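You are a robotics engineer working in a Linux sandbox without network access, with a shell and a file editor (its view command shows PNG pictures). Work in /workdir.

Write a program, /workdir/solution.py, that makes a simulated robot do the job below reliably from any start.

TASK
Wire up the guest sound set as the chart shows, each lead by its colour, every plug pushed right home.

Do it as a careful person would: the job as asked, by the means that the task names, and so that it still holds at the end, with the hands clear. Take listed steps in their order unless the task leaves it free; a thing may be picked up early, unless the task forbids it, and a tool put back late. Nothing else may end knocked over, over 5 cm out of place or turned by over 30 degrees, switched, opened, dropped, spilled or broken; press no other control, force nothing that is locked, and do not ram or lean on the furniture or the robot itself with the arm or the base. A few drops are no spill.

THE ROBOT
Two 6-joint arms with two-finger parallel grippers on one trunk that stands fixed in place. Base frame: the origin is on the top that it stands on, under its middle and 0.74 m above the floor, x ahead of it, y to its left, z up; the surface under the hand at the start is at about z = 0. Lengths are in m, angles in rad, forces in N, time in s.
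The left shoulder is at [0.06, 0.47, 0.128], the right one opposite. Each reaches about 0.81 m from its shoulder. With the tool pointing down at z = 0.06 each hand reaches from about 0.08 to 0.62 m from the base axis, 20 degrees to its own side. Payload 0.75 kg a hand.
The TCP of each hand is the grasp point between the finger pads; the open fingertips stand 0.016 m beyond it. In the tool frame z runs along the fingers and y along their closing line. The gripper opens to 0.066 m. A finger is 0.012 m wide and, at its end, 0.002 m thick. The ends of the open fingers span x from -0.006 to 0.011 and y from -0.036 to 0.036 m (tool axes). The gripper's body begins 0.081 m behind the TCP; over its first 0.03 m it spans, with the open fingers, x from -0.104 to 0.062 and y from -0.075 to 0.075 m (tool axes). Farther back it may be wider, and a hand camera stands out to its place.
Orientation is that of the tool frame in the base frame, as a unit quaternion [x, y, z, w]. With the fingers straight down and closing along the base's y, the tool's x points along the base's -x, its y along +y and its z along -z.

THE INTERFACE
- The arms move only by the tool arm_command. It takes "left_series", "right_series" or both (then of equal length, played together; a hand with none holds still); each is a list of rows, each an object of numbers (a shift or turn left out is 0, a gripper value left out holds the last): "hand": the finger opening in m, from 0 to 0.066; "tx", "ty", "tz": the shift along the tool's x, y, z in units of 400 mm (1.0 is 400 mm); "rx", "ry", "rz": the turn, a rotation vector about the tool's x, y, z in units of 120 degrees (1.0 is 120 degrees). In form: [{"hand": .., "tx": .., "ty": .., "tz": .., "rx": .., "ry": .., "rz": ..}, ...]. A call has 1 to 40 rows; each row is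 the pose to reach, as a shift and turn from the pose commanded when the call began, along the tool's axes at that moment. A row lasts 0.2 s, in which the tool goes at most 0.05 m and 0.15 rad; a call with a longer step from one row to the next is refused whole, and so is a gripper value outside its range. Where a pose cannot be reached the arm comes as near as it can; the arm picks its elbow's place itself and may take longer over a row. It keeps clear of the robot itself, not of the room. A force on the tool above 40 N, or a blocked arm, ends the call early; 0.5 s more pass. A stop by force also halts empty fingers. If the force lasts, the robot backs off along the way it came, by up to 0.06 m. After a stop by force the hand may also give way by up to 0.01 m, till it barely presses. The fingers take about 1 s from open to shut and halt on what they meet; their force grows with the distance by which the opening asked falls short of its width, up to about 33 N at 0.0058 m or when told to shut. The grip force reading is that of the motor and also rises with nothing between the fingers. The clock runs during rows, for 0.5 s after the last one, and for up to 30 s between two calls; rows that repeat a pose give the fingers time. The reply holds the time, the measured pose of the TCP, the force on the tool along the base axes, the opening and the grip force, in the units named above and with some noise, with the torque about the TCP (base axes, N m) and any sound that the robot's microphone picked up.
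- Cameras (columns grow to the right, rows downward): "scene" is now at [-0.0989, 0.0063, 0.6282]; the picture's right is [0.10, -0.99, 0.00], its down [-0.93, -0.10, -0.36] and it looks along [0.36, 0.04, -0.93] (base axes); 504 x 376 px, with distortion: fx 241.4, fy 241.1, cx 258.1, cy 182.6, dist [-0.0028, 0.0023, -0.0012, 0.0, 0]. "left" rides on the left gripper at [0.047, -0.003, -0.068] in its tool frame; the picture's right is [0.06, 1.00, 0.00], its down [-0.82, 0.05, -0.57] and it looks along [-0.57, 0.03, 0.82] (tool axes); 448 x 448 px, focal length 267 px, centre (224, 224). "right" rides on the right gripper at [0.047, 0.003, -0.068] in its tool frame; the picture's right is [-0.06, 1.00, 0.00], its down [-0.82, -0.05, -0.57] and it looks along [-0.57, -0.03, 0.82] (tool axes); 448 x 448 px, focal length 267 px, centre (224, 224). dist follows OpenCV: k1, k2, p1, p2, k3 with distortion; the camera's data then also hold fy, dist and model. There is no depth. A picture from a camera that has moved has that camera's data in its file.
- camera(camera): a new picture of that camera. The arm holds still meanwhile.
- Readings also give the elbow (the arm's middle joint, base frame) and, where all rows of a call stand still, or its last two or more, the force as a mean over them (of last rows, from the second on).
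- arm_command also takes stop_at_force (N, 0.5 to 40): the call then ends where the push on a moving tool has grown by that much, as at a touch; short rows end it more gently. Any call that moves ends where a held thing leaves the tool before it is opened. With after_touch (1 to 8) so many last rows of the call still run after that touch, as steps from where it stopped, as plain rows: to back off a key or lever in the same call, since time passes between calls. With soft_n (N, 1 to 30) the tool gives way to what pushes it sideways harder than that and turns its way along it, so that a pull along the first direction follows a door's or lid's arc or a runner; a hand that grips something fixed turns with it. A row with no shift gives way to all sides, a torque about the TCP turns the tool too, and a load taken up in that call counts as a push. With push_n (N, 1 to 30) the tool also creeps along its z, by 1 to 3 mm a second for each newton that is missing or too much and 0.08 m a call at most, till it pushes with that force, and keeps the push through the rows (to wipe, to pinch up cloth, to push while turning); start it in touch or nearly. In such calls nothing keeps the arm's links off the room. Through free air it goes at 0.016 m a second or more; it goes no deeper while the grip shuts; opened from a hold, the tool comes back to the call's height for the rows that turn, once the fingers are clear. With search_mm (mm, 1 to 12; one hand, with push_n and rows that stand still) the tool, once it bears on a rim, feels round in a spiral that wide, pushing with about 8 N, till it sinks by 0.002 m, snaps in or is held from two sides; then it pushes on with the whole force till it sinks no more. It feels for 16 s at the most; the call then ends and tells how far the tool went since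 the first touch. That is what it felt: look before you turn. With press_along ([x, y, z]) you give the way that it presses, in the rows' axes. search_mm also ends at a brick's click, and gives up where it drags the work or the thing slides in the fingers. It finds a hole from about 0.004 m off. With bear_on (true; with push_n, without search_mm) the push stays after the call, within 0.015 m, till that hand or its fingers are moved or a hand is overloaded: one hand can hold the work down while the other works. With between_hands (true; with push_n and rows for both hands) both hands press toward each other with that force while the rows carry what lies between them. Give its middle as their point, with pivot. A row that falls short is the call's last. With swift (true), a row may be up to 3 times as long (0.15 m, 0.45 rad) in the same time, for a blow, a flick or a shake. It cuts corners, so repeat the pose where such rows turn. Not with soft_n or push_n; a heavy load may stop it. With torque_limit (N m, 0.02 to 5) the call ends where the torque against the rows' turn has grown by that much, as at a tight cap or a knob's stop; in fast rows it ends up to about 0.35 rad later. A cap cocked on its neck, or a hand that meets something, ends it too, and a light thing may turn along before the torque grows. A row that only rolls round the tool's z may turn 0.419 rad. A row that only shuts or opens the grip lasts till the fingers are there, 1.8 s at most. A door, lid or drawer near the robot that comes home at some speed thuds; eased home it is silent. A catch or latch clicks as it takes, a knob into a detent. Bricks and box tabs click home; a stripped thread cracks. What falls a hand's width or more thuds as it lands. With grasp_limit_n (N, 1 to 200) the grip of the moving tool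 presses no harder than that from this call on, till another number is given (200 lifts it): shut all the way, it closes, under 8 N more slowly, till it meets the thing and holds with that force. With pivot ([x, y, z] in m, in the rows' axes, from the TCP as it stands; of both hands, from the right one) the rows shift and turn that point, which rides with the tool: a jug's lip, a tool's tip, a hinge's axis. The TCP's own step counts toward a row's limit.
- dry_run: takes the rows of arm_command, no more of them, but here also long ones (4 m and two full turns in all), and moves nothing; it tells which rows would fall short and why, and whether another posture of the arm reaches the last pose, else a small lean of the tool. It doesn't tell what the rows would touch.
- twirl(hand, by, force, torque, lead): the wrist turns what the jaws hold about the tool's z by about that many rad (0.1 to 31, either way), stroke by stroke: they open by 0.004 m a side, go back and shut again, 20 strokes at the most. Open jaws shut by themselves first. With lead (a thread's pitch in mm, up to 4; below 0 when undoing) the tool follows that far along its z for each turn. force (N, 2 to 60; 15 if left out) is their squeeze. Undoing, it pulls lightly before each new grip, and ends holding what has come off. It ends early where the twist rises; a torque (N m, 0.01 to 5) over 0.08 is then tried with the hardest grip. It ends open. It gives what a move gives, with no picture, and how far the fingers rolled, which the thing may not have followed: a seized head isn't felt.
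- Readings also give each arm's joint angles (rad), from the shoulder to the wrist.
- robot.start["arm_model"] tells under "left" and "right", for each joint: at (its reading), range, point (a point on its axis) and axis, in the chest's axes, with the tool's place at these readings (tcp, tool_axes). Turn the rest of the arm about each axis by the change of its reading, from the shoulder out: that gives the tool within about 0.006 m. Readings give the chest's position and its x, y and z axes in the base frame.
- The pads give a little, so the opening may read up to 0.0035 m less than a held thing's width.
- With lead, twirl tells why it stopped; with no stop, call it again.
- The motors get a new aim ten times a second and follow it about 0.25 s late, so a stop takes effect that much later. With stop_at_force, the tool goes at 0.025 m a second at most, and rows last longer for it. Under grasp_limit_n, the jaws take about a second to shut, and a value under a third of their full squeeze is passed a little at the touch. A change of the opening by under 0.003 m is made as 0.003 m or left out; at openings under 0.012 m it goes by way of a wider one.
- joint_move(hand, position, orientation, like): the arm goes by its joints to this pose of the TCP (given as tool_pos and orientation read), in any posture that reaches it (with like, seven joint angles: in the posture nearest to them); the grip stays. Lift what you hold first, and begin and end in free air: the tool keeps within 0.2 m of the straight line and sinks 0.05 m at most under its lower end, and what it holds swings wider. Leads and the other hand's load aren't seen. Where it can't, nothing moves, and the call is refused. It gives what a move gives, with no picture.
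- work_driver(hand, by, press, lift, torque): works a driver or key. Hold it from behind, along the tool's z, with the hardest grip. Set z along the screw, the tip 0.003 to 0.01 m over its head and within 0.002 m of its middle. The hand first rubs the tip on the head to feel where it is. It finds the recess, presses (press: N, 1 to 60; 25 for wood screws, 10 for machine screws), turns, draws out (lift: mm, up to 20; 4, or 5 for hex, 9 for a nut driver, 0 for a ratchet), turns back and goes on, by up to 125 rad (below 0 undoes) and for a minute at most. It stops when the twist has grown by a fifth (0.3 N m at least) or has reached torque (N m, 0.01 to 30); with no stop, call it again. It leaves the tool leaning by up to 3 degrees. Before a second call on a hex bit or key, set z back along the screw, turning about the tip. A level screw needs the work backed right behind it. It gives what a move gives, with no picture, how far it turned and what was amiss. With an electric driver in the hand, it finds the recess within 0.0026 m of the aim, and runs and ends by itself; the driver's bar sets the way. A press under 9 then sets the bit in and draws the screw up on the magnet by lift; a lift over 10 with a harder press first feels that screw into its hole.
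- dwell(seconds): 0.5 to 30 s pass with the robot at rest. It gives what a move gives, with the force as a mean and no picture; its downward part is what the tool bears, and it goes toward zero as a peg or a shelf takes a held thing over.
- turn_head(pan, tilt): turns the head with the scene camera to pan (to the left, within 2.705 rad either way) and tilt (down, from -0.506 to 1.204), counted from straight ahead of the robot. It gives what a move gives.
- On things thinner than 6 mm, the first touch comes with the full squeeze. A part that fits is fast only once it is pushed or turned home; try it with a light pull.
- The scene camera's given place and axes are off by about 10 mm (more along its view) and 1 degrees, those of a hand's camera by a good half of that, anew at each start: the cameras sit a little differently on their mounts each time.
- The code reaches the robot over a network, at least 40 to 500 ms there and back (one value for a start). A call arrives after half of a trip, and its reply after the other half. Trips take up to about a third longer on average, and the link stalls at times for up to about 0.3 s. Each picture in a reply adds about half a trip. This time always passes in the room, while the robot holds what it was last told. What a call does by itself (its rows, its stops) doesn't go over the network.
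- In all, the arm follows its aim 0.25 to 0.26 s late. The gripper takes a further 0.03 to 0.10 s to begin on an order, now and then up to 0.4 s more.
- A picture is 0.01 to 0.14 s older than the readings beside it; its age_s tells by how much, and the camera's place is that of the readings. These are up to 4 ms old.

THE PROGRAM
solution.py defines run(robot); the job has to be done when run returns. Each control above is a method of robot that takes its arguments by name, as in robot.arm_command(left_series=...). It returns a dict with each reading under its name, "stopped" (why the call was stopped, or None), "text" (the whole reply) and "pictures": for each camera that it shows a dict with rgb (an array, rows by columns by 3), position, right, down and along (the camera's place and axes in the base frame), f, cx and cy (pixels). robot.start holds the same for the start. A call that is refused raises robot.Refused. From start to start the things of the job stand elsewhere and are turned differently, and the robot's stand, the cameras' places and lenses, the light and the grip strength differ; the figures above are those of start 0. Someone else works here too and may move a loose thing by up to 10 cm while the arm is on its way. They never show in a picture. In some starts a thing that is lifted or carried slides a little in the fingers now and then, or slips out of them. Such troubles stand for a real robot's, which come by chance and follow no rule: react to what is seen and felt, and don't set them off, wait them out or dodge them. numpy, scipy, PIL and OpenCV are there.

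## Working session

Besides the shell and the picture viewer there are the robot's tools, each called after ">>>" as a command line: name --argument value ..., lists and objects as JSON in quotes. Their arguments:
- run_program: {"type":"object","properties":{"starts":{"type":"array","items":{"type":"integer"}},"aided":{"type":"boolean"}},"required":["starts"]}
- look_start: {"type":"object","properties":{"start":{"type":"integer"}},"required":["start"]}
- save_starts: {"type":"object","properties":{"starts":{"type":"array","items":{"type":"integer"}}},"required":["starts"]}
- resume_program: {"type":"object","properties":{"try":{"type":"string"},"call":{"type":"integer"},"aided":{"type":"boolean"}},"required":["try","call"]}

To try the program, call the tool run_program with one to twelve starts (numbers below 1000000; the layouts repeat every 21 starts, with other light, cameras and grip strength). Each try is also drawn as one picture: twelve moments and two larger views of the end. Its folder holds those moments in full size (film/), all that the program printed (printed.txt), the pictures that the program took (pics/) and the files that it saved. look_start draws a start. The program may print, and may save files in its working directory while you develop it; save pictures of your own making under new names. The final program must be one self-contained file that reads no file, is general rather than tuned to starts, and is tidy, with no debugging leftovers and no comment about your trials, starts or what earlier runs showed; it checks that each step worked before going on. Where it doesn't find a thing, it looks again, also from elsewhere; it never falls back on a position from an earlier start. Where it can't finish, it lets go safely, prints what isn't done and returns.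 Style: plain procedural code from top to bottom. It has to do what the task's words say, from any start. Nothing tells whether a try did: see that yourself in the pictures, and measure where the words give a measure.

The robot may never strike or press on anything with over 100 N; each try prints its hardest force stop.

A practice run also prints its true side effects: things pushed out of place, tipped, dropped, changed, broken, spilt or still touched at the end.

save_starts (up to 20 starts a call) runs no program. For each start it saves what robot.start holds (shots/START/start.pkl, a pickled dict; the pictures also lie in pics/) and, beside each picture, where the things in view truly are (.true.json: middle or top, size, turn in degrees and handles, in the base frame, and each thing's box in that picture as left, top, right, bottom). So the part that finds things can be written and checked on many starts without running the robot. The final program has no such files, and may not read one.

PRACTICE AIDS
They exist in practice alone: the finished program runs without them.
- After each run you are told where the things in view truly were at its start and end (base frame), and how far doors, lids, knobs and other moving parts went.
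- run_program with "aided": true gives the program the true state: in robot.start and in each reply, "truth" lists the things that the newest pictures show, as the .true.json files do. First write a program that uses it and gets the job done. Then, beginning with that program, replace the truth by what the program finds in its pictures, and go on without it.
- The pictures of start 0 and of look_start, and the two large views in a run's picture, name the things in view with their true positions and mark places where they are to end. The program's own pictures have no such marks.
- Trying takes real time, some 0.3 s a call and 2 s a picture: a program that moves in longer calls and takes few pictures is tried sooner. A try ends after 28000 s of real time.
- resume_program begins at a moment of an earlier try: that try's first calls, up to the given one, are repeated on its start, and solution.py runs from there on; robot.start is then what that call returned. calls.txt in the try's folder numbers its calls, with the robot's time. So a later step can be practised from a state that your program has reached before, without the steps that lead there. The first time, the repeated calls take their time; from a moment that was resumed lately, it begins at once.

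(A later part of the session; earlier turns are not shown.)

>>> run_program --starts '[100,201,302,403,504,605,706,807,908,1009,1110,1211]'

```text
start 100: the program ran to its end; ended at 810 s after 505 calls; force stops 0; side effects: none; picture: runs/033_start100/film.png
truly, at the start (base frame, m): yellow lead middle [0.124, 0.243, 0.003]; yellow plug middle [0.127, 0.099, 0.006], turned -170.0 degrees; yellow plug middle [0.168, 0.106, 0.006], turned -170.0 degrees; red lead middle [0.228, 0.233, 0.003]; red plug middle [0.214, 0.082, 0.007], turned -177.0 degrees; red plug middle [0.256, 0.084, 0.007], turned -177.0 degrees; blue lead middle [0.2, -0.196, 0.004]; blue plug middle [0.167, -0.042, 0.007], turned 7.0 degrees; blue plug middle [0.21, -0.051, 0.007], turned 5.0 degrees; purple lead middle [0.253, -0.315, 0.003]; purple plug middle [0.237, -0.177, 0.006], turned -8.0 degrees; purple plug middle [0.278, -0.175, 0.006], turned 0.0 degrees; headphone amp middle [0.37, -0.18, 0.037], turned -86.0 degrees; mic preamp middle [0.38, 0.205, 0.037], turned -90.0 degrees; audio interface middle [0.343, 0.01, 0.039], turned -86.0 degrees; wiring chart middle [0.544, 0.037, 0.139], turned -89.0 degrees
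truly, at the end (base frame, m): yellow lead middle [0.191, 0.219, 0.012]; yellow plug middle [0.318, 0.094, 0.03], turned -90.0 degrees; yellow plug middle [0.318, 0.341, 0.03], turned -90.0 degrees; red lead middle [0.181, 0.122, 0.013]; red plug middle [0.326, 0.039, 0.03], turned -90.0 degrees; red plug middle [0.325, 0.205, 0.03], turned -90.0 degrees; blue lead middle [0.169, -0.117, 0.013]; blue plug middle [0.326, -0.021, 0.03], turned -90.0 degrees; blue plug middle [0.292, -0.206, 0.03], turned -75.0 degrees; purple lead middle [0.192, -0.202, 0.012]; purple plug middle [0.315, -0.076, 0.03], turned -90.0 degrees; purple plug middle [0.315, -0.329, 0.03], turned -91.0 degrees; jingle player middle [0.381, 0.341, 0.032], turned -90.0 degrees; field recorder middle [0.381, -0.329, 0.031], turned -90.0 degrees; headphone amp middle [0.345, -0.192, 0.037], turned -75.0 degrees; mic preamp middle [0.381, 0.205, 0.037], turned -90.0 degrees

start 201: the program ran to its end; ended at 650 s after 470 calls; force stops 0; side effects: none; picture: runs/033_start201/film.png
truly, at the start (base frame, m): yellow lead middle [0.129, 0.25, 0.003]; yellow plug middle [0.134, 0.106, 0.006], turned -170.0 degrees; yellow plug middle [0.175, 0.113, 0.006], turned -170.0 degrees; red lead middle [0.231, 0.188, 0.003]; red plug middle [0.248, 0.038, 0.007], turned -166.0 degrees; red plug middle [0.288, 0.048, 0.007], turned -165.0 degrees; blue lead middle [0.218, -0.299, 0.003]; blue plug middle [0.23, -0.148, 0.007], turned -13.0 degrees; blue plug middle [0.272, -0.157, 0.007], turned -13.0 degrees; purple lead middle [0.107, -0.198, 0.003]; purple plug middle [0.096, -0.057, 0.006], turned -4.0 degrees; purple plug middle [0.138, -0.061, 0.006], turned -4.0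 degrees; headphone amp middle [0.359, -0.178, 0.037], turned -99.0 degrees; mic preamp middle [0.322, 0.21, 0.037], turned -88.0 degrees; audio interface middle [0.379, 0.015, 0.039], turned -90.0 degrees; wiring chart middle [0.546, -0.016, 0.139], turned -90.0 degrees
truly, at the end (base frame, m): yellow lead middle [0.189, 0.218, 0.012]; yellow plug middle [0.318, 0.1, 0.03], turned -90.0 degrees; yellow plug middle [0.317, 0.335, 0.03], turned -90.0 degrees; red lead middle [0.181, 0.125, 0.013]; red plug middle [0.326, 0.044, 0.03], turned -90.0 degrees; red plug middle [0.326, 0.207, 0.03], turned -90.0 degrees; blue lead middle [0.192, -0.121, 0.014]; blue plug middle [0.326, -0.016, 0.03], turned -90.0 degrees; blue plug middle [0.326, -0.181, 0.03], turned -90.0 degrees; purple lead middle [0.192, -0.191, 0.012]; purple plug middle [0.315, -0.071, 0.03], turned -90.0 degrees; purple plug middle [0.315, -0.325, 0.03], turned -90.0 degrees; jingle player middle [0.38, 0.335, 0.032], turned -90.0 degrees; field recorder middle [0.381, -0.325, 0.031], turned -90.0 degrees; mic preamp middle [0.381, 0.207, 0.037], turned -90.0 degrees; headphone amp middle [0.381, -0.181, 0.037], turned -90.0 degrees

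start 302: the program ran to its end; ended at 584 s after 437 calls; force stops 0; side effects: none; picture: runs/033_start302/film.png
truly, at the start (base frame, m): yellow lead middle [0.18, 0.202, 0.003]; yellow plug middle [0.174, 0.058, 0.006], turned -174.0 degrees; yellow plug middle [0.216, 0.063, 0.006], turned -174.0 degrees; red lead middle [0.309, 0.282, 0.003]; red plug middle [0.263, 0.137, 0.007], turned 171.0 degrees; red plug middle [0.304, 0.13, 0.007], turned 171.0 degrees; blue lead middle [0.308, -0.255, 0.003]; blue plug middle [0.271, -0.117, 0.007], turned 22.0 degrees; blue plug middle [0.31, -0.101, 0.007], turned 22.0 degrees; purple lead middle [0.162, -0.183, 0.003]; purple plug middle [0.152, -0.042, 0.006], turned -4.0 degrees; purple plug middle [0.194, -0.045, 0.006], turned -4.0 degrees; headphone amp middle [0.423, -0.184, 0.037], turned -87.0 degrees; mic preamp middle [0.402, 0.198, 0.037], turned -85.0 degrees; audio interface middle [0.424, 0.003, 0.039], turned -92.0 degrees; field recorder middle [0.383, -0.314, 0.031], turned -95.0 degrees
truly, at the end (base frame, m): yellow lead middle [0.241, 0.216, 0.013]; yellow plug middle [0.368, 0.088, 0.03], turned -90.0 degrees; yellow plug middle [0.367, 0.342, 0.03], turned -90.0 degrees; red lead middle [0.231, 0.116, 0.013]; red plug middle [0.375, 0.033, 0.03], turned -90.0 degrees; red plug middle [0.376, 0.199, 0.03], turned -90.0 degrees; blue lead middle [0.241, -0.121, 0.014]; blue plug middle [0.376, -0.027, 0.03], turned -90.0 degrees; blue plug middle [0.376, -0.182, 0.03], turned -90.0 degrees; purple lead middle [0.239, -0.19, 0.012]; purple plug middle [0.365, -0.082, 0.03], turned -90.0 degrees; purple plug middle [0.365, -0.314, 0.03], turned -91.0 degrees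; jingle player middle [0.431, 0.342, 0.032], turned -90.0 degrees; field recorder middle [0.431, -0.314, 0.031], turned -90.0 degrees; mic preamp middle [0.431, 0.199, 0.037], turned -90.0 degrees; headphone amp middle [0.431, -0.182, 0.037], turned -90.0 degrees

start 403: the program ran to its end; ended at 621 s after 467 calls; force stops 0; side effects: none; picture: runs/033_start403/film.png
truly, at the start (base frame, m): yellow lead middle [0.099, 0.192, 0.003]; yellow plug middle [0.097, 0.048, 0.006], turned -172.0 degrees; yellow plug middle [0.139, 0.054, 0.006], turned -172.0 degrees; red lead middle [0.219, 0.257, 0.003]; red plug middle [0.219, 0.106, 0.007], turned -172.0 degrees; red plug middle [0.26, 0.112, 0.007], turned -172.0 degrees; blue lead middle [0.297, -0.187, 0.041]; blue plug middle [0.254, -0.061, 0.007], turned -5.0 degrees; blue plug middle [0.297, -0.064, 0.007], turned -5.0 degrees; purple lead middle [0.211, -0.165, 0.003]; purple plug middle [0.131, -0.049, 0.006], turned 26.0 degrees; purple plug middle [0.169, -0.03, 0.006], turned 26.0 degrees; mic preamp middle [0.37, 0.199, 0.037], turned -90.0 degrees; headphone amp middle [0.34, -0.186, 0.037], turned -99.0 degrees; audio interface middle [0.38, 0.01, 0.039], turned -90.0 degrees; wiring chart middle [0.536, -0.045, 0.139], turned -91.0 degrees
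truly, at the end (base frame, m): yellow lead middle [0.19, 0.21, 0.012]; yellow plug middle [0.318, 0.095, 0.03], turned -90.0 degrees; yellow plug middle [0.318, 0.336, 0.03], turned -90.0 degrees; red lead middle [0.191, 0.141, 0.014]; red plug middle [0.326, 0.04, 0.03], turned -90.0 degrees; red plug middle [0.326, 0.199, 0.03], turned -90.0 degrees; blue lead middle [0.22, -0.163, 0.02]; blue plug middle [0.326, -0.02, 0.03], turned -90.0 degrees; blue plug middle [0.326, -0.189, 0.03], turned -90.0 degrees; purple lead middle [0.193, -0.206, 0.013]; purple plug middle [0.315, -0.075, 0.03], turned -90.0 degrees; purple plug middle [0.315, -0.335, 0.03], turned -90.0 degrees; field recorder middle [0.381, -0.335, 0.031], turned -90.0 degrees; jingle player middle [0.381, 0.336, 0.032], turned -90.0 degrees; mic preamp middle [0.381, 0.199, 0.037], turned -90.0 degrees; headphone amp middle [0.381, -0.188, 0.037], turned -90.0 degrees

start 504: the program ran to its end; ended at 659 s after 451 calls; force stops 0; side effects: none; picture: runs/033_start504/film.png
truly, at the start (base frame, m): yellow lead middle [0.189, 0.186, 0.003]; yellow plug middle [0.116, 0.069, 0.006], turned 144.0 degrees; yellow plug middle [0.149, 0.044, 0.006], turned 144.0 degrees; red lead middle [0.261, 0.361, 0.003]; red plug middle [0.237, 0.211, 0.007], turned 179.0 degrees; red plug middle [0.279, 0.21, 0.007], turned 179.0 degrees; blue lead middle [0.237, -0.149, 0.003]; blue plug middle [0.227, 0.002, 0.007], turned -4.0 degrees; blue plug middle [0.269, -0.001, 0.007], turned -4.0 degrees; purple lead middle [0.085, -0.179, 0.003]; purple plug middle [0.132, -0.046, 0.006], turned -28.0 degrees; purple plug middle [0.169, -0.066, 0.006], turned -28.0 degrees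; headphone amp middle [0.367, -0.092, 0.037], turned -85.0 degrees; jingle player middle [0.366, 0.423, 0.032], turned -87.0 degrees; audio interface middle [0.359, 0.101, 0.039], turned -92.0 degrees; mic preamp middle [0.358, 0.292, 0.037], turned -83.0 degrees
truly, at the end (base frame, m): yellow lead middle [0.19, 0.299, 0.012]; yellow plug middle [0.318, 0.188, 0.03], turned -90.0 degrees; yellow plug middle [0.318, 0.424, 0.03], turned -90.0 degrees; red lead middle [0.181, 0.211, 0.013]; red plug middle [0.326, 0.133, 0.03], turned -90.0 degrees; red plug middle [0.326, 0.294, 0.03], turned -90.0 degrees; blue lead middle [0.181, -0.008, 0.013]; blue plug middle [0.326, 0.073, 0.03], turned -90.0 degrees; blue plug middle [0.326, -0.091, 0.03], turned -90.0 degrees; purple lead middle [0.192, -0.111, 0.013]; purple plug middle [0.315, 0.018, 0.03], turned -90.0 degrees; purple plug middle [0.315, -0.238, 0.03], turned -90.0 degrees; jingle player middle [0.381, 0.424, 0.032], turned -90.0 degrees; mic preamp middle [0.381, 0.294, 0.037], turned -90.0 degrees; field recorder middle [0.381, -0.238, 0.031], turned -90.0 degrees; audio interface middle [0.381, 0.103, 0.039], turned -90.0 degrees

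start 605: the program ran to its end; ended at 559 s after 427 calls; force stops 0; side effects: none; picture: runs/033_start605/film.png
truly, at the start (base frame, m): yellow lead middle [0.079, 0.2, 0.003]; yellow plug middle [0.112, 0.06, 0.006], turned -158.0 degrees; yellow plug middle [0.151, 0.075, 0.006], turned -158.0 degrees; red lead middle [0.265, 0.301, 0.003]; red plug middle [0.215, 0.158, 0.007], turned 169.0 degrees; red plug middle [0.256, 0.15, 0.007], turned 169.0 degrees; blue lead middle [0.255, -0.215, 0.003]; blue plug middle [0.212, -0.074, 0.007], turned 16.0 degrees; blue plug middle [0.253, -0.062, 0.007], turned 16.0 degrees; purple lead middle [0.172, -0.218, 0.003]; purple plug middle [0.1, -0.097, 0.006], turned 22.0 degrees; purple plug middle [0.139, -0.081, 0.006], turned 22.0 degrees; mic preamp middle [0.368, 0.206, 0.037], turned -94.0 degrees; audio interface middle [0.352, 0.011, 0.039], turned -85.0 degrees; jingle player middle [0.372, 0.332, 0.032], turned -82.0 degrees; headphone amp middle [0.375, -0.186, 0.037], turned -92.0 degrees
truly, at the end (base frame, m): yellow lead middle [0.189, 0.21, 0.012]; yellow plug middle [0.318, 0.097, 0.03], turned -90.0 degrees; yellow plug middle [0.318, 0.335, 0.03], turned -90.0 degrees; red lead middle [0.19, 0.145, 0.014]; red plug middle [0.326, 0.042, 0.03], turned -90.0 degrees; red plug middle [0.326, 0.205, 0.03], turned -90.0 degrees; blue lead middle [0.182, -0.095, 0.013]; blue plug middle [0.326, -0.018, 0.03], turned -90.0 degrees; blue plug middle [0.326, -0.187, 0.03], turned -90.0 degrees; purple lead middle [0.19, -0.196, 0.013]; purple plug middle [0.315, -0.073, 0.03], turned -90.0 degrees; purple plug middle [0.315, -0.317, 0.03], turned -90.0 degrees; jingle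 player middle [0.381, 0.335, 0.032], turned -90.0 degrees; field recorder middle [0.381, -0.317, 0.031], turned -90.0 degrees; mic preamp middle [0.381, 0.205, 0.037], turned -90.0 degrees; headphone amp middle [0.381, -0.187, 0.037], turned -90.0 degrees

start 706: the program ran to its end; ended at 733 s after 441 calls; force stops 0; side effects: none; picture: runs/033_start706/film.png
truly, at the start (base frame, m): yellow lead middle [0.152, 0.25, 0.005]; yellow plug middle [0.093, 0.123, 0.006], turned 168.0 degrees; yellow plug middle [0.134, 0.104, 0.006], turned 174.0 degrees; red lead middle [0.187, 0.213, 0.004]; red plug middle [0.225, 0.067, 0.007], turned -160.0 degrees; red plug middle [0.264, 0.082, 0.007], turned -155.0 degrees; blue lead middle [0.278, -0.223, 0.005]; blue plug middle [0.252, -0.078, 0.007], turned 10.0 degrees; blue plug middle [0.294, -0.07, 0.007], turned 10.0 degrees; purple lead middle [0.167, -0.169, 0.003]; purple plug middle [0.098, -0.046, 0.006], turned 21.0 degrees; purple plug middle [0.137, -0.031, 0.006], turned 21.0 degrees; headphone amp middle [0.363, -0.184, 0.037], turned -98.0 degrees; audio interface middle [0.379, 0.006, 0.039], turned -89.0 degrees; mic preamp middle [0.368, 0.188, 0.037], turned -90.0 degrees; wiring chart middle [0.549, 0.02, 0.139], turned -91.0 degrees
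truly, at the end (base frame, m): yellow lead middle [0.187, 0.205, 0.012]; yellow plug middle [0.318, 0.091, 0.03], turned -90.0 degrees; yellow plug middle [0.317, 0.316, 0.03], turned -91.0 degrees; red lead middle [0.18, 0.113, 0.013]; red plug middle [0.326, 0.036, 0.03], turned -90.0 degrees; red plug middle [0.325, 0.189, 0.03], turned -90.0 degrees; blue lead middle [0.18, -0.099, 0.015]; blue plug middle [0.326, -0.024, 0.03], turned -90.0 degrees; blue plug middle [0.326, -0.187, 0.03], turned -90.0 degrees; purple lead middle [0.189, -0.198, 0.013]; purple plug middle [0.315, -0.079, 0.03], turned -90.0 degrees; purple plug middle [0.315, -0.315, 0.03], turned -90.0 degrees; field recorder middle [0.381, -0.315, 0.031], turned -90.0 degrees; jingle player middle [0.38, 0.315, 0.032], turned -91.0 degrees; headphone amp middle [0.381, -0.187, 0.037], turned -90.0 degrees; mic preamp middle [0.38, 0.189, 0.037], turned -90.0 degrees

start 807: the program ran to its end; ended at 669 s after 447 calls; force stops 0; side effects: none; picture: runs/033_start807/film.png
truly, at the start (base frame, m): yellow lead middle [0.205, 0.333, 0.003]; yellow plug middle [0.177, 0.191, 0.006], turned 178.0 degrees; yellow plug middle [0.219, 0.19, 0.006], turned 175.0 degrees; red lead middle [0.249, 0.237, 0.004]; red plug middle [0.275, 0.088, 0.007], turned -163.0 degrees; red plug middle [0.314, 0.101, 0.007], turned -157.0 degrees; blue lead middle [0.29, -0.211, 0.003]; blue plug middle [0.291, -0.059, 0.007], turned -8.0 degrees; blue plug middle [0.333, -0.065, 0.007], turned -8.0 degrees; purple lead middle [0.124, -0.144, 0.003]; purple plug middle [0.139, -0.003, 0.006], turned -15.0 degrees; purple plug middle [0.179, -0.014, 0.006], turned -15.0 degrees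; headphone amp middle [0.428, -0.134, 0.037], turned -92.0 degrees; audio interface middle [0.418, 0.06, 0.039], turned -90.0 degrees; mic preamp middle [0.386, 0.25, 0.037], turned -97.0 degrees; wiring chart middle [0.594, 0.059, 0.139], turned -91.0 degrees
truly, at the end (base frame, m): yellow lead middle [0.243, 0.27, 0.015]; yellow plug middle [0.368, 0.145, 0.03], turned -90.0 degrees; yellow plug middle [0.367, 0.409, 0.03], turned -90.0 degrees; red lead middle [0.25, 0.22, 0.013]; red plug middle [0.375, 0.091, 0.03], turned -90.0 degrees; red plug middle [0.376, 0.25, 0.03], turned -90.0 degrees; blue lead middle [0.232, -0.056, 0.012]; blue plug middle [0.376, 0.03, 0.03], turned -90.0 degrees; blue plug middle [0.376, -0.135, 0.03], turned -90.0 degrees; purple lead middle [0.242, -0.153, 0.014]; purple plug middle [0.365, -0.025, 0.03], turned -90.0 degrees; purple plug middle [0.365, -0.28, 0.03], turned -90.0 degrees; jingle player middle [0.43, 0.409, 0.032], turned -90.0 degrees; field recorder middle [0.431, -0.28, 0.031], turned -90.0 degrees; mic preamp middle [0.431, 0.25, 0.037], turned -90.0 degrees; headphone amp middle [0.431, -0.135, 0.037], turned -90.0 degrees

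start 908: the program ran to its end; ended at 663 s after 445 calls; force stops 0; side effects: none; picture: runs/033_start908/film.png
truly, at the start (base frame, m): yellow lead middle [0.256, 0.185, 0.003]; yellow plug middle [0.226, 0.042, 0.006], turned 177.0 degrees; yellow plug middle [0.268, 0.042, 0.006], turned 177.0 degrees; red lead middle [0.29, 0.29, 0.004]; red plug middle [0.265, 0.141, 0.007], turned 176.0 degrees; red plug middle [0.307, 0.139, 0.007], turned 177.0 degrees; blue lead middle [0.312, -0.188, 0.003]; blue plug middle [0.254, -0.049, 0.007], turned 16.0 degrees; blue plug middle [0.294, -0.036, 0.007], turned 17.0 degrees; purple lead middle [0.188, -0.185, 0.003]; purple plug middle [0.149, -0.049, 0.006], turned 7.0 degrees; purple plug middle [0.191, -0.044, 0.006], turned 8.0 degrees; mic preamp middle [0.43, 0.205, 0.037], turned -90.0 degrees; audio interface middle [0.401, 0.015, 0.039], turned -80.0 degrees; headphone amp middle [0.425, -0.185, 0.037], turned -93.0 degrees; jingle player middle [0.404, 0.335, 0.032], turned -90.0 degrees
truly, at the end (base frame, m): yellow lead middle [0.24, 0.218, 0.014]; yellow plug middle [0.368, 0.105, 0.03], turned -90.0 degrees; yellow plug middle [0.368, 0.336, 0.03], turned -90.0 degrees; red lead middle [0.251, 0.18, 0.013]; red plug middle [0.376, 0.05, 0.03], turned -90.0 degrees; red plug middle [0.376, 0.205, 0.03], turned -90.0 degrees; blue lead middle [0.242, -0.118, 0.014]; blue plug middle [0.376, -0.01, 0.03], turned -90.0 degrees; blue plug middle [0.376, -0.185, 0.03], turned -90.0 degrees; purple lead middle [0.242, -0.185, 0.013]; purple plug middle [0.365, -0.065, 0.03], turned -90.0 degrees; purple plug middle [0.365, -0.318, 0.03], turned -90.0 degrees; jingle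 player middle [0.431, 0.336, 0.032], turned -90.0 degrees; field recorder middle [0.431, -0.319, 0.031], turned -90.0 degrees; mic preamp middle [0.431, 0.205, 0.037], turned -90.0 degrees; headphone amp middle [0.431, -0.185, 0.037], turned -90.0 degrees

start 1009: the program ran to its end; ended at 689 s after 515 calls; force stops 1, the hardest at 40 N; side effects: none; picture: runs/033_start1009/film.png
truly, at the start (base frame, m): yellow lead middle [0.226, 0.295, 0.003]; yellow plug middle [0.145, 0.176, 0.006], turned 155.0 degrees; yellow plug middle [0.183, 0.158, 0.006], turned 155.0 degrees; red lead middle [0.288, 0.298, 0.035]; red plug middle [0.233, 0.164, 0.007], turned 171.0 degrees; red plug middle [0.275, 0.158, 0.007], turned 171.0 degrees; blue lead middle [0.17, -0.26, 0.003]; blue plug middle [0.238, -0.124, 0.007], turned -35.0 degrees; blue plug middle [0.273, -0.148, 0.007], turned -35.0 degrees; purple lead middle [0.084, -0.223, 0.003]; purple plug middle [0.103, -0.083, 0.006], turned -16.0 degrees; purple plug middle [0.143, -0.094, 0.006], turned -16.0 degrees; headphone amp middle [0.368, -0.179, 0.037], turned -91.0 degrees; audio interface middle [0.38, 0.01, 0.039], turned -90.0 degrees; field recorder middle [0.38, -0.315, 0.031], turned -90.0 degrees; mic preamp middle [0.368, 0.203, 0.037], turned -95.0 degrees
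truly, at the end (base frame, m): yellow lead middle [0.189, 0.214, 0.014]; yellow plug middle [0.318, 0.095, 0.03], turned -90.0 degrees; yellow plug middle [0.318, 0.334, 0.03], turned -89.0 degrees; red lead middle [0.208, 0.187, 0.018]; red plug middle [0.326, 0.04, 0.03], turned -90.0 degrees; red plug middle [0.308, 0.21, 0.03], turned -95.0 degrees; blue lead middle [0.181, -0.101, 0.014]; blue plug middle [0.326, -0.02, 0.03], turned -90.0 degrees; blue plug middle [0.326, -0.18, 0.03], turned -90.0 degrees; purple lead middle [0.19, -0.196, 0.013]; purple plug middle [0.315, -0.075, 0.03], turned -90.0 degrees; purple plug middle [0.315, -0.315, 0.03], turned -90.0 degrees; jingle player middle [0.381, 0.334, 0.032], turned -90.0 degrees; field recorder middle [0.381, -0.315, 0.031], turned -90.0 degrees; mic preamp middle [0.363, 0.206, 0.037], turned -95.0 degrees; headphone amp middle [0.381, -0.18, 0.037], turned -90.0 degrees

start 1110: the program ran to its end; ended at 714 s after 439 calls; force stops 0; side effects: none; picture: runs/033_start1110/film.png
truly, at the start (base frame, m): yellow lead middle [0.212, 0.251, 0.003]; yellow plug middle [0.116, 0.142, 0.006], turned 150.0 degrees; yellow plug middle [0.152, 0.122, 0.006], turned 150.0 degrees; red lead middle [0.26, 0.212, 0.004]; red plug middle [0.208, 0.07, 0.007], turned 163.0 degrees; red plug middle [0.249, 0.06, 0.007], turned 169.0 degrees; blue lead middle [0.191, -0.174, 0.005]; blue plug middle [0.203, -0.022, 0.007], turned -11.0 degrees; blue plug middle [0.244, -0.032, 0.007], turned -11.0 degrees; purple lead middle [0.178, -0.191, 0.004]; purple plug middle [0.103, -0.07, 0.006], turned 21.0 degrees; purple plug middle [0.142, -0.056, 0.006], turned 24.0 degrees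; mic preamp middle [0.369, 0.197, 0.037], turned -100.0 degrees; headphone amp middle [0.347, -0.183, 0.037], turned -97.0 degrees; audio interface middle [0.339, 0.008, 0.039], turned -89.0 degrees; jingle player middle [0.357, 0.347, 0.032], turned -76.0 degrees
truly, at the end (base frame, m): yellow lead middle [0.252, 0.238, 0.015]; yellow plug middle [0.318, 0.091, 0.03], turned -91.0 degrees; yellow plug middle [0.317, 0.354, 0.03], turned -89.0 degrees; red lead middle [0.246, 0.164, 0.015]; red plug middle [0.326, 0.035, 0.03], turned -90.0 degrees; red plug middle [0.326, 0.192, 0.03], turned -90.0 degrees; blue lead middle [0.194, -0.146, 0.013]; blue plug middle [0.326, -0.025, 0.03], turned -90.0 degrees; blue plug middle [0.326, -0.183, 0.03], turned -90.0 degrees; purple lead middle [0.19, -0.19, 0.013]; purple plug middle [0.315, -0.08, 0.03], turned -90.0 degrees; purple plug middle [0.315, -0.313, 0.03], turned -91.0 degrees; jingle player middle [0.381, 0.354, 0.032], turned -90.0 degrees; field recorder middle [0.381, -0.313, 0.031], turned -90.0 degrees; headphone amp middle [0.381, -0.183, 0.037], turned -90.0 degrees; mic preamp middle [0.381, 0.192, 0.037], turned -90.0 degrees

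start 1211: the program ran to its end; ended at 774 s after 581 calls; force stops 0; side effects: none; picture: runs/033_start1211/film.png
truly, at the start (base frame, m): yellow lead middle [0.159, 0.226, 0.003]; yellow plug middle [0.14, 0.083, 0.006], turned -179.0 degrees; yellow plug middle [0.182, 0.084, 0.006], turned -179.0 degrees; red lead middle [0.253, 0.255, 0.003]; red plug middle [0.22, 0.107, 0.007], turned 175.0 degrees; red plug middle [0.261, 0.103, 0.007], turned 175.0 degrees; blue lead middle [0.181, -0.188, 0.004]; blue plug middle [0.214, -0.041, 0.007], turned -15.0 degrees; blue plug middle [0.253, -0.054, 0.007], turned -21.0 degrees; purple lead middle [0.124, -0.131, 0.004]; purple plug middle [0.078, 0.003, 0.006], turned 11.0 degrees; purple plug middle [0.12, 0.01, 0.006], turned 7.0 degrees; headphone amp middle [0.344, -0.188, 0.037], turned -83.0 degrees; audio interface middle [0.354, 0.015, 0.039], turned -85.0 degrees; mic preamp middle [0.333, 0.211, 0.037], turned -79.0 degrees; wiring chart middle [0.542, 0.006, 0.139], turned -89.0 degrees
truly, at the end (base frame, m): yellow lead middle [0.19, 0.223, 0.013]; yellow plug middle [0.318, 0.101, 0.03], turned -90.0 degrees; yellow plug middle [0.318, 0.343, 0.03], turned -90.0 degrees; red lead middle [0.182, 0.128, 0.013]; red plug middle [0.326, 0.046, 0.03], turned -90.0 degrees; red plug middle [0.326, 0.215, 0.03], turned -90.0 degrees; blue lead middle [0.228, -0.164, 0.016]; blue plug middle [0.326, -0.014, 0.03], turned -90.0 degrees; blue plug middle [0.326, -0.186, 0.03], turned -90.0 degrees; purple lead middle [0.215, -0.194, 0.02]; purple plug middle [0.315, -0.069, 0.03], turned -90.0 degrees; purple plug middle [0.315, -0.322, 0.03], turned -91.0 degrees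; jingle player middle [0.381, 0.343, 0.032], turned -90.0 degrees; field recorder middle [0.381, -0.323, 0.031], turned -90.0 degrees; mic preamp middle [0.381, 0.215, 0.037], turned -90.0 degrees; headphone amp middle [0.381, -0.187, 0.037], turned -90.0 degrees
```

```bash
cd /workdir; for d in runs/033_*; do echo == $d $(cat $d/printed.txt); grep -E "TROUBLE|SHOVE|MOVE|STOP|NO ROUTE|THRUST F|PINCH|PUT|REFUSED|CRASH" $d/dbg.txt | cut -c1-130 | grep -v "hand on something"; done
```

```text
== runs/033_start100
[383]   grasp MOVE st -19 gap 32 tilt 3 lean 0 floor 6.0 turn 0 cords 443
[390]   HELD PINCH let go False
[392]   grasp MOVE st -10 gap 32 tilt 15 lean 0 floor 0.3 turn 0 cords 0
[394]   grasp MOVE st -10 gap 32 tilt 3 lean 0 floor 6.0 turn 0 cords 470
[405] PUT DOWN [ 218.2 -162.5    8.9]
[411]   grasp MOVE st -19 gap 32 tilt 3 lean 0 floor 6.0 turn 0 cords 429
[417]   HELD PINCH let go False
[420]   grasp MOVE st -10 gap 32 tilt 15 lean 0 floor 0.3 turn 0 cords 0
[423]   grasp MOVE st -10 gap 32 tilt 3 lean 0 floor 6.0 turn 0 cords 442
[432] PUT DOWN [ 210.8 -246.3    6.7]
[438]   grasp MOVE st -19 gap 32 tilt 3 lean 0 floor 6.0 turn 0 cords 273
[447] PUT DOWN [ 256.4 -295.9    6.4]
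== runs/033_start1009
[101] PUT DOWN [221.9 119.5   7.5]
[136] SHOVE
[152] STOP stopped in row 2 (left hand): the force on the tool passed its limit at 40 N (the readings are from after the 
[153]   THRUST False
[175] PUT DOWN [255.  113.8   8.7]
[237] PUT DOWN [219.8 189.5  10.6]
[460] PUT DOWN [131.5 -86.7   7. ]
== runs/033_start1110
== runs/033_start1211
[228]   grasp MOVE st -38 gap 20 tilt 15 lean 0 floor 0.3 turn 0 cords 485
[237] PUT DOWN [167.8 129.2   6.9]
[318]   grasp MOVE st -19 gap 28 tilt 3 lean 0 floor 5.7 turn 0 cords 610
[327] PUT DOWN [ 177.7 -111.5    9.3]
[331]   grasp MOVE st -19 gap 28 tilt 3 lean 0 floor 5.7 turn 0 cords 556
[335] TROUBLE in close_on the fingers missed the blue plug
[344]   grasp MOVE st -19 gap 28 tilt 3 lean 0 floor 5.7 turn 0 cords 345
[349] STOP stopped in row 3 (right hand): the held thing left the tool; the commanded pose is now the measured one
[349] TROUBLE in grab the blue plug did not come up
[358]   grasp MOVE st -19 gap 28 tilt 3 lean 0 floor 5.7 turn 0 cords 420
[367] PUT DOWN [ 256.4 -141.6    7.6]
[371]   grasp MOVE st -19 gap 28 tilt 3 lean 0 floor 5.7 turn 0 cords 699
[380] PUT DOWN [249.7 -41.1   8.4]
[435] PUT DOWN [ 257.2 -126.2    7.6]
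[494]   HELD PINCH let go False
[499]   grasp MOVE st -38 gap 20 tilt 22 lean 0 floor 0.3 turn 0 cords 0
[502]   grasp MOVE st -38 gap 20 tilt 22 lean 0 floor 0.3 turn 0 cords 0
[510]   HELD PINCH let go False
[515]   grasp MOVE st -54 gap 20 tilt 15 lean 0 floor 0.3 turn 0 cords 0
[518]   grasp MOVE st -54 gap 20 tilt 15 lean 0 floor 0.3 turn 0 cords 0
[528] PUT DOWN [119.9 -65.9   7.4]
== runs/033_start201
[269]   THRUST False
== runs/033_start302
== runs/033_start403
[313] PUT DOWN [210.6 -64.5   8.5]
[403]   grasp MOVE st -19 gap 32 tilt 3 lean 0 floor 6.0 turn 0 cords 413
[414] PUT DOWN [ 208.3 -161.7    7.1]
== runs/033_start504
[228]   grasp MOVE st -38 gap 20 tilt 15 lean 0 floor 0.3 turn 0 cords 396
[238] PUT DOWN [179.5 188.6   7. ]
== runs/033_start605
== runs/033_start706
== runs/033_start807
== runs/033_start908
[218]   grasp MOVE st -19 gap 26 tilt 3 lean 0 floor 4.7 turn 0 cords 447
[227] PUT DOWN [208.8 152.    7.7]
```

```bash
cd /workdir; awk -F'[][]' '$2>=14 && $2<=28 || ($2>=84 && $2<=160)' runs/033_start1009/dbg.txt | cut -c1-190 | grep -v "watch tip"
```

```text
[14] see_box jingle player True ((54, 63), (8, 28), (12, 12)) 1.7 [291.  326.1   6.1]
[14] SEAT mic preamp
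[16]     push 0 (array([307.5, 207. ,  39. ]), array([-3.2,  3.8,  0.1]))
[17]     push 0 (array([310.2, 204.4,  37.3]), array([-8.2,  3.2,  1. ]))
[18]     push 2 (array([315. , 204.8,  37.8]), array([-7.2,  3.1, -0.6]))
[19]     push 3 (array([320.5, 205.4,  38.5]), array([-9.7,  3.5,  0.2]))
[20]     push 4 (array([322.7, 204.7,  36.9]), array([-13.8,   4. ,  -0.5]))
[21]     push 6 (array([322.8, 202.6,  36.7]), array([-16.5,   3.1,   1.5]))
[22]     push 9 (array([322.7, 202.6,  36. ]), array([-20.2,   1.9,   2.7]))
[23]     back [ 1.1 -1.8 -0.1] [-2.  2. -2.  6.  4. -7.]
[23]   relaxed [ 1.1 -1.8 -0.1] [-2.  2. -2.  6.  4. -7.] [322.6 201.8  36.6]
[26] see_box mic preamp True ((47, 66), (28, 28), (12, 12)) 1.2 [329.5 201.6  -0.2]
[26] SEAT audio interface
[28]     push 0 (array([321.7,   7.5,  42.6]), array([-3.9,  7.4,  0.1]))
[84] see_box field recorder True ((63, 69), (28, 28), (16, 16)) 0.8 [ 321.3 -312.     0.3]
[85] CONNECT yellow jingle player
[87] see_box jingle player True ((59, 61), (14, 28), (12, 12)) 1.4 [327.1 332.3   0.3]
[87] INSPECT yellow jingle player False out 3.4 (0, 66) [] []
[89]  find [('1.23', '[135.5 165.7   5.9] h-120 p0'), ('1.21', '[176.3 143.9   5.9] h-112 p0'), ('0.75', '[196.4 200.7   5.9] h75 p0'), ('0.68', '[168.6 216.1   5.9] h52 p0')]
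[89]   lying [136.7 163.3   3.8] h-116 p-1 (40, 40)
[89]   lying [175.  143.6   0.4] h-115 p-4 (66, 66)
[89] SEEK yellow jingle player [175.  143.6   0.4] h-115 p-4
[89]   grasp firm st -19 gap 26 tilt 15 lean 0 floor 0.3 turn 0 cords 0
[91]   lying [175.7 144.8   3. ] h-115 p-0 (66, 66)
[91]   grasp firm st -19 gap 26 tilt 15 lean 0 floor 0.3 turn 0 cords 0
[93]   lying [176.4 145.    4.3] h-115 p3 (66, 66)
[94]   settled [-1.5  1.9  2. ] [-3.8  5.9 14.2]
[95]   closed st -19.1 dep 2.3 tilt 11.9 yaw 0.0 roll 0.0 gap 10.6
[97]   HELD st -19.7 dep 1.6 tilt 11.4 yaw -0.5 roll 0.0 gap 10.6 False
[101] PUT DOWN [221.9 119.5   7.5]
[103]  find [('1.21', '[135.5 166.2   5.9] h-120 p0'), ('1.18', '[222.  117.8   5.9] h-97 p0'), ('0.68', '[226.1 172.2   5.9] h-105 p0'), ('0.65', '[238.  231.5   5.9] h83 p0')]
[103]   lying [136.3 163.6   4.4] h-116 p-2 (35, 35)
[103]   lying [222.  116.6  -0. ] h-97 p-5 (66, 67)
[103] SEEK yellow jingle player [222.  116.6  -0. ] h-97 p-5
[103]   grasp firm st -19 gap 26 tilt 15 lean 0 floor 0.3 turn 0 cords 0
[105]   lying [222.3 117.7   2.8] h-97 p-9 (60, 63)
[105]   grasp firm st -19 gap 26 tilt 15 lean 0 floor 0.3 turn 0 cords 87
[107]   lying [223.6 118.4   4. ] h-97 p-9 (61, 65)
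[110]   settled [-0.2 -0.7  0.5] [-0.1 -1.6 -2.5]
[111]   closed st -16.7 dep 3.8 tilt 20.3 yaw -0.0 roll 0.0 gap 10.6
[113]   HELD st -15.9 dep 1.7 tilt 20.0 yaw 0.4 roll 0.0 gap 10.6 True
[123]     push 0 tip [-1.7 -2.   0.6] pad [-1.7  0.8] rot [-0.   0.4 -0.5] F [-1.7  1.5 -0.3]
[124]     push 0 tip [ 1.6 -0.7  0.3] pad [-0.6  0.6] rot [ 0.1  0.4 -0.3] F [-4.   1.8 -0.1]
[125]     push 0 tip [ 3.5 -0.5 -0.2] pad [-0.4  0. ] rot [ 0.1  0.5 -0.2] F [-7.3  3.7  2.1]
[126]     push 1 tip [ 5. -1.  0.] pad [-0.9  0.2] rot [-0.2  0.3 -0.1] F [-8.  1.  3.]
[127]     push 2 tip [ 8.1 -0.9 -0. ] pad [-0.9  0.2] rot [-0.1  0.3  0. ] F [-9.6  2.1  1.3]
[128]     push 1 tip [ 8.7 -1.1  0.2] pad [-1.   0.4] rot [-0.   0.4 -0.2] F [-12.9   1.9   6. ]
[129]     push 3 tip [ 8.9 -0.8 -0.7] pad [-0.7 -0.5] rot [ 0.1  0.5 -0.2] F [-14.2   4.8   5.8]
[130]     push 6 tip [10.1 -1.4  0. ] pad [-1.2  0.2] rot [-0.   0.3 -0.3] F [-15.4   3.1   4.1]
[131] HEARD snap
[131]     push 8 tip [13.8 -1.2  0.2] pad [-0.8  0.1] rot [-0.1 -0.2 -0.7] F [-11.6   3.4   0.9]
[132]     back [-1.5  1.7 -3.4] [0. 0. 0. 0. 0. 0.]
[132]   relaxed [-1.5  1.7 -3.4] [0. 0. 0. 0. 0. 0.] [312.8 331.   45.2]
[132]   THRUST True
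[136] see_box jingle player True ((53, 57), (2, 18), (0, 0)) 2.6 [327.8 331.6  -0.6]
[136] INSPECT yellow jingle player True out 1.2 (61, 66) [] []
[136] SHOVE
[140]   settled [-0.2 -0.7  0.4] [ 1.5 -1.   3.5]
[141]   closed st -36.3 dep 5.7 tilt 21.9 yaw 0.0 roll 0.0 gap 6.1
[142]     push 0 tip [13.2 -0.6 -2.5] pad [-0.7 -1.9] rot [-0.1  1.1  0.1] F [-7.9 -0.4  3.1]
[143]     push 2 tip [12.6 -0.1 -3.1] pad [-0.2 -2.5] rot [-0.   1.2  0.1] F [-10.8   1.    1.7]
[144]     push 6 tip [13.3 -0.5 -2.5] pad [-0.5 -2. ] rot [-0.   0.9  0.1] F [-14.9   0.5   2.5]
[145]     push 8 tip [13.5 -0.4 -2.4] pad [-0.4 -2. ] rot [0.  0.9 0.1] F [-16.9  -0.2   2.4]
[146]     push 11 tip [13.5 -0.3 -2.4] pad [-0.4 -2. ] rot [-0.   0.9  0.2] F [-19.7   2.3   3.5]
[147]     push 14 tip [13.7 -0.2 -2.3] pad [-0.3 -1.9] rot [0.  0.8 0.1] F [-25.5   1.7   5.8]
[148]     push 17 tip [13.7  0.1 -2.8] pad [-0.  -2.3] rot [0.1 0.8 0.3] F [-27.9   2.5   4.1]
[149]     push 20 tip [13.7 -0.8 -2.6] pad [-0.9 -2.2] rot [0.  0.8 0.1] F [-30.7   3.    4.4]
[150]     push 23 tip [14.8 -1.3 -2.1] pad [-1.2 -1.8] rot [ 0.   0.5 -0.3] F [-34.    2.6   3.3]
[151]     push 24 tip [15.1 -1.1 -2.1] pad [-0.8 -1.8] rot [ 0.2  0.5 -0.6] F [-35.9   3.9   4.3]
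[152] STOP stopped in row 2 (left hand): the force on the tool passed its limit at 40 N (the readings are from after the 
[152]     push 27 tip [15.2  0.1 -2.2] pad [ 0.2 -1.9] rot [ 0.1  0.6 -0.1] F [ 0.2 -0.3  0.6]
[153]     back [-1.1  1.   0.4] [ 0.  0.  0. -2.  0.  0.]
[153]   relaxed [-1.1  1.   0.4] [ 0.  0.  0. -2.  0.  0.] [292.3 332.   40. ]
[153]   THRUST False
[157] see_box jingle player True ((52, 56), (0, 18), (0, 0)) 1.5 [327.8 331.6  -0.5]
[157] INSPECT yellow jingle player True out 0.4 (58, 66) [] []
[157] CONNECT red mic preamp
[159] see_box mic preamp True ((56, 74), (28, 28), (12, 12)) 1.1 [329.3 199.9  -0.7]
[159] INSPECT red mic preamp False out 12.3 (3, 65) [] []
```

View /workdir/runs/033_start1009/film.png

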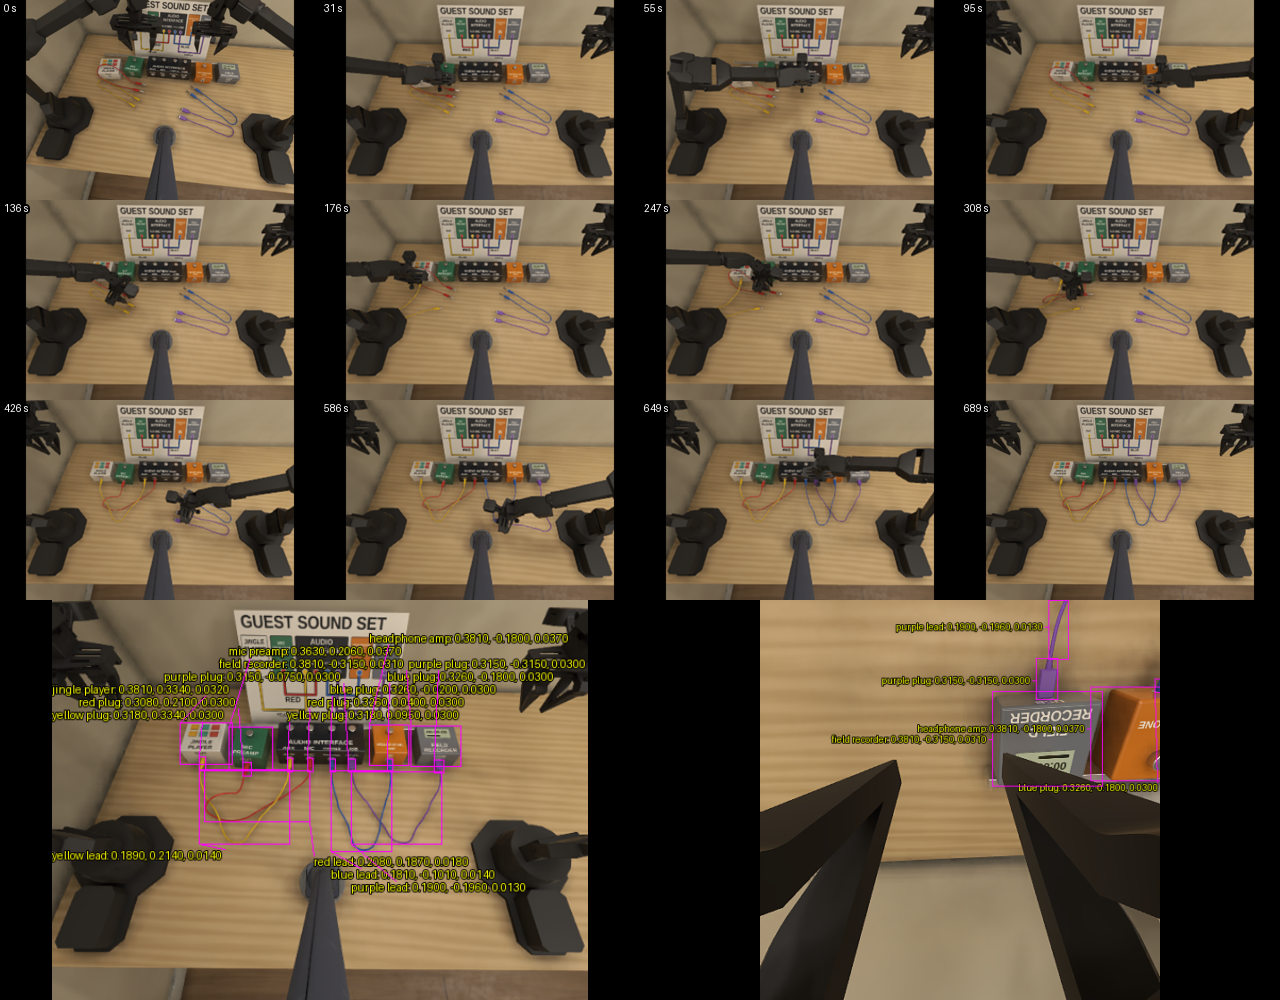

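```bash
cd /workdir; grep -E "CONNECT|see_box mic|PUT|HELD|SEEK|THRUST" runs/033_start1009/dbg.txt | awk -F'[][]' '$2>=157 && $2<=340' | cut -c1-150; echo; grep -E "CONNECT|see_box head|PUT|HELD|SEEK|THRUST" runs/033_start100/dbg.txt | awk -F'[][]' '$2>=330' | cut -c1-150; grep -h "INSPECT.*True" runs/02[678]*/dbg.txt runs/03[13]*/dbg.txt | awk '{for(i=1;i<=NF;i++) if($i=="out") print $(i+1)}' | sort -n | uniq -c | awk '{printf "%s:%s ",$2,$1}'
```

```text
[157] CONNECT red mic preamp
[159] see_box mic preamp True ((56, 74), (28, 28), (12, 12)) 1.1 [329.3 199.9  -0.7]
[161] SEEK red mic preamp [283.9 162.1  -0.3] h-114 p-1
[171]   HELD st -22.2 dep 0.8 tilt 2.4 yaw 0.8 roll -0.0 gap 12.5 False
[175] PUT DOWN [255.  113.8   8.7]
[177] SEEK red mic preamp [256.4 135.5  -1. ] h-102 p-4
[187]   HELD st -16.9 dep 3.8 tilt 12.6 yaw 0.4 roll 0.0 gap 12.5 True
[215]   THRUST True
[219] see_box mic preamp True ((53, 71), (14, 14), (0, 0)) 1.0 [329.2 200.1  -0.5]
[219] CONNECT red audio interface
[223] SEEK red audio interface [250.5 193.9   1.4] h-83 p-1
[233]   HELD st -25.9 dep 0.5 tilt 17.9 yaw -0.4 roll -0.0 gap 12.5 False
[237] PUT DOWN [219.8 189.5  10.6]
[239] SEEK red audio interface [228.7 180.5   0.5] h-84 p-1
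[247]   HELD st -18.0 dep 3.8 tilt 12.3 yaw -0.6 roll 0.0 gap 12.5 True
[276]   THRUST True
[280] CONNECT yellow audio interface
[284] SEEK yellow audio interface [170.1 204.2   0.7] h-69 p0
[292]   HELD st -18.3 dep 2.9 tilt 13.2 yaw 0.6 roll 0.0 gap 10.6 True
[314]   THRUST True
[318] CONNECT purple field recorder
[323] SEEK purple field recorder [139.  -74.4   3.3] h74 p1
[331]   HELD st -17.5 dep 3.8 tilt 15.1 yaw -0.0 roll 0.1 gap 16.7 True

[332] see_box headphone amp True ((65, 70), (14, 14), (0, 0)) 3.1 [ 326.6 -181.5    0.6]
[332] CONNECT blue audio interface
[336] SEEK blue audio interface [167.9 -73.6   3.4] h94 p1
[345]   HELD st -18.2 dep 5.2 tilt 13.2 yaw -0.3 roll 0.0 gap 12.6 True
[373]   THRUST True
[377] CONNECT purple audio interface
[381] SEEK purple audio interface [ 247.4 -191.8    1.2] h13 p-1
[390]   HELD PINCH let go False
[392] SEEK purple audio interface [ 247.3 -194.6    2.6] h10 p-0
[401]   HELD st -9.7 dep -0.9 tilt 5.5 yaw -0.0 roll 0.0 gap 17.4 False
[405] PUT DOWN [ 218.2 -162.5    8.9]
[408] SEEK purple audio interface [ 221.7 -166.8    1.2] h-3 p-1
[417]   HELD PINCH let go False
[420] SEEK purple audio interface [ 221.  -170.7    3.1] h-6 p2
[428]   HELD st -9.5 dep -0.4 tilt 3.7 yaw -0.0 roll 0.0 gap 17.4 False
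[432] PUT DOWN [ 210.8 -246.3    6.7]
[435] SEEK purple audio interface [ 207.9 -252.5    4.4] h-29 p1
[443]   HELD st -19.3 dep -0.3 tilt 5.1 yaw 0.0 roll 0.0 gap 17.4 False
[447] PUT DOWN [ 256.4 -295.9    6.4]
[450] SEEK purple audio interface [ 246.3 -288.1    1.9] h-29 p0
[459]   HELD st -17.0 dep 4.6 tilt 19.7 yaw -0.3 roll 0.1 gap 16.8 True
[479]   THRUST True
[483] CONNECT yellow jingle player
[486] CONNECT red mic preamp
[488] CONNECT red audio interface
[490] CONNECT yellow audio interface
[492] CONNECT purple field recorder
[495] CONNECT blue headphone amp
[497] see_box headphone amp False ((23, 70), (3, 14), (0, 0)) 4.6 [ 326.3 -181.8    0.3]
[499] see_box headphone amp True ((45, 46), (12, 12), (0, 0)) 5.4 [ 292.7 -205.9   14.6]
[499] CONNECT blue audio interface
[501] CONNECT purple audio interface
-2.3:1 -2.2:2 -1.4:1 -1.3:1 -1.2:3 -1.0:6 -0.9:7 -0.8:18 -0.7:40 -0.6:57 -0.5:64 -0.4:101 -0.3:93 -0.2:77 -0.1:67 -0.0:30 0.0:23 0.1:60 0.2:48 0.3:26 0.4:27 0.5:18 0.6:7 0.7:7 0.8:4 0.9:3 1.1:1 1.2:2 1.4:1 1.6:2 1.8:1 3.4:1 6.0:1 
```

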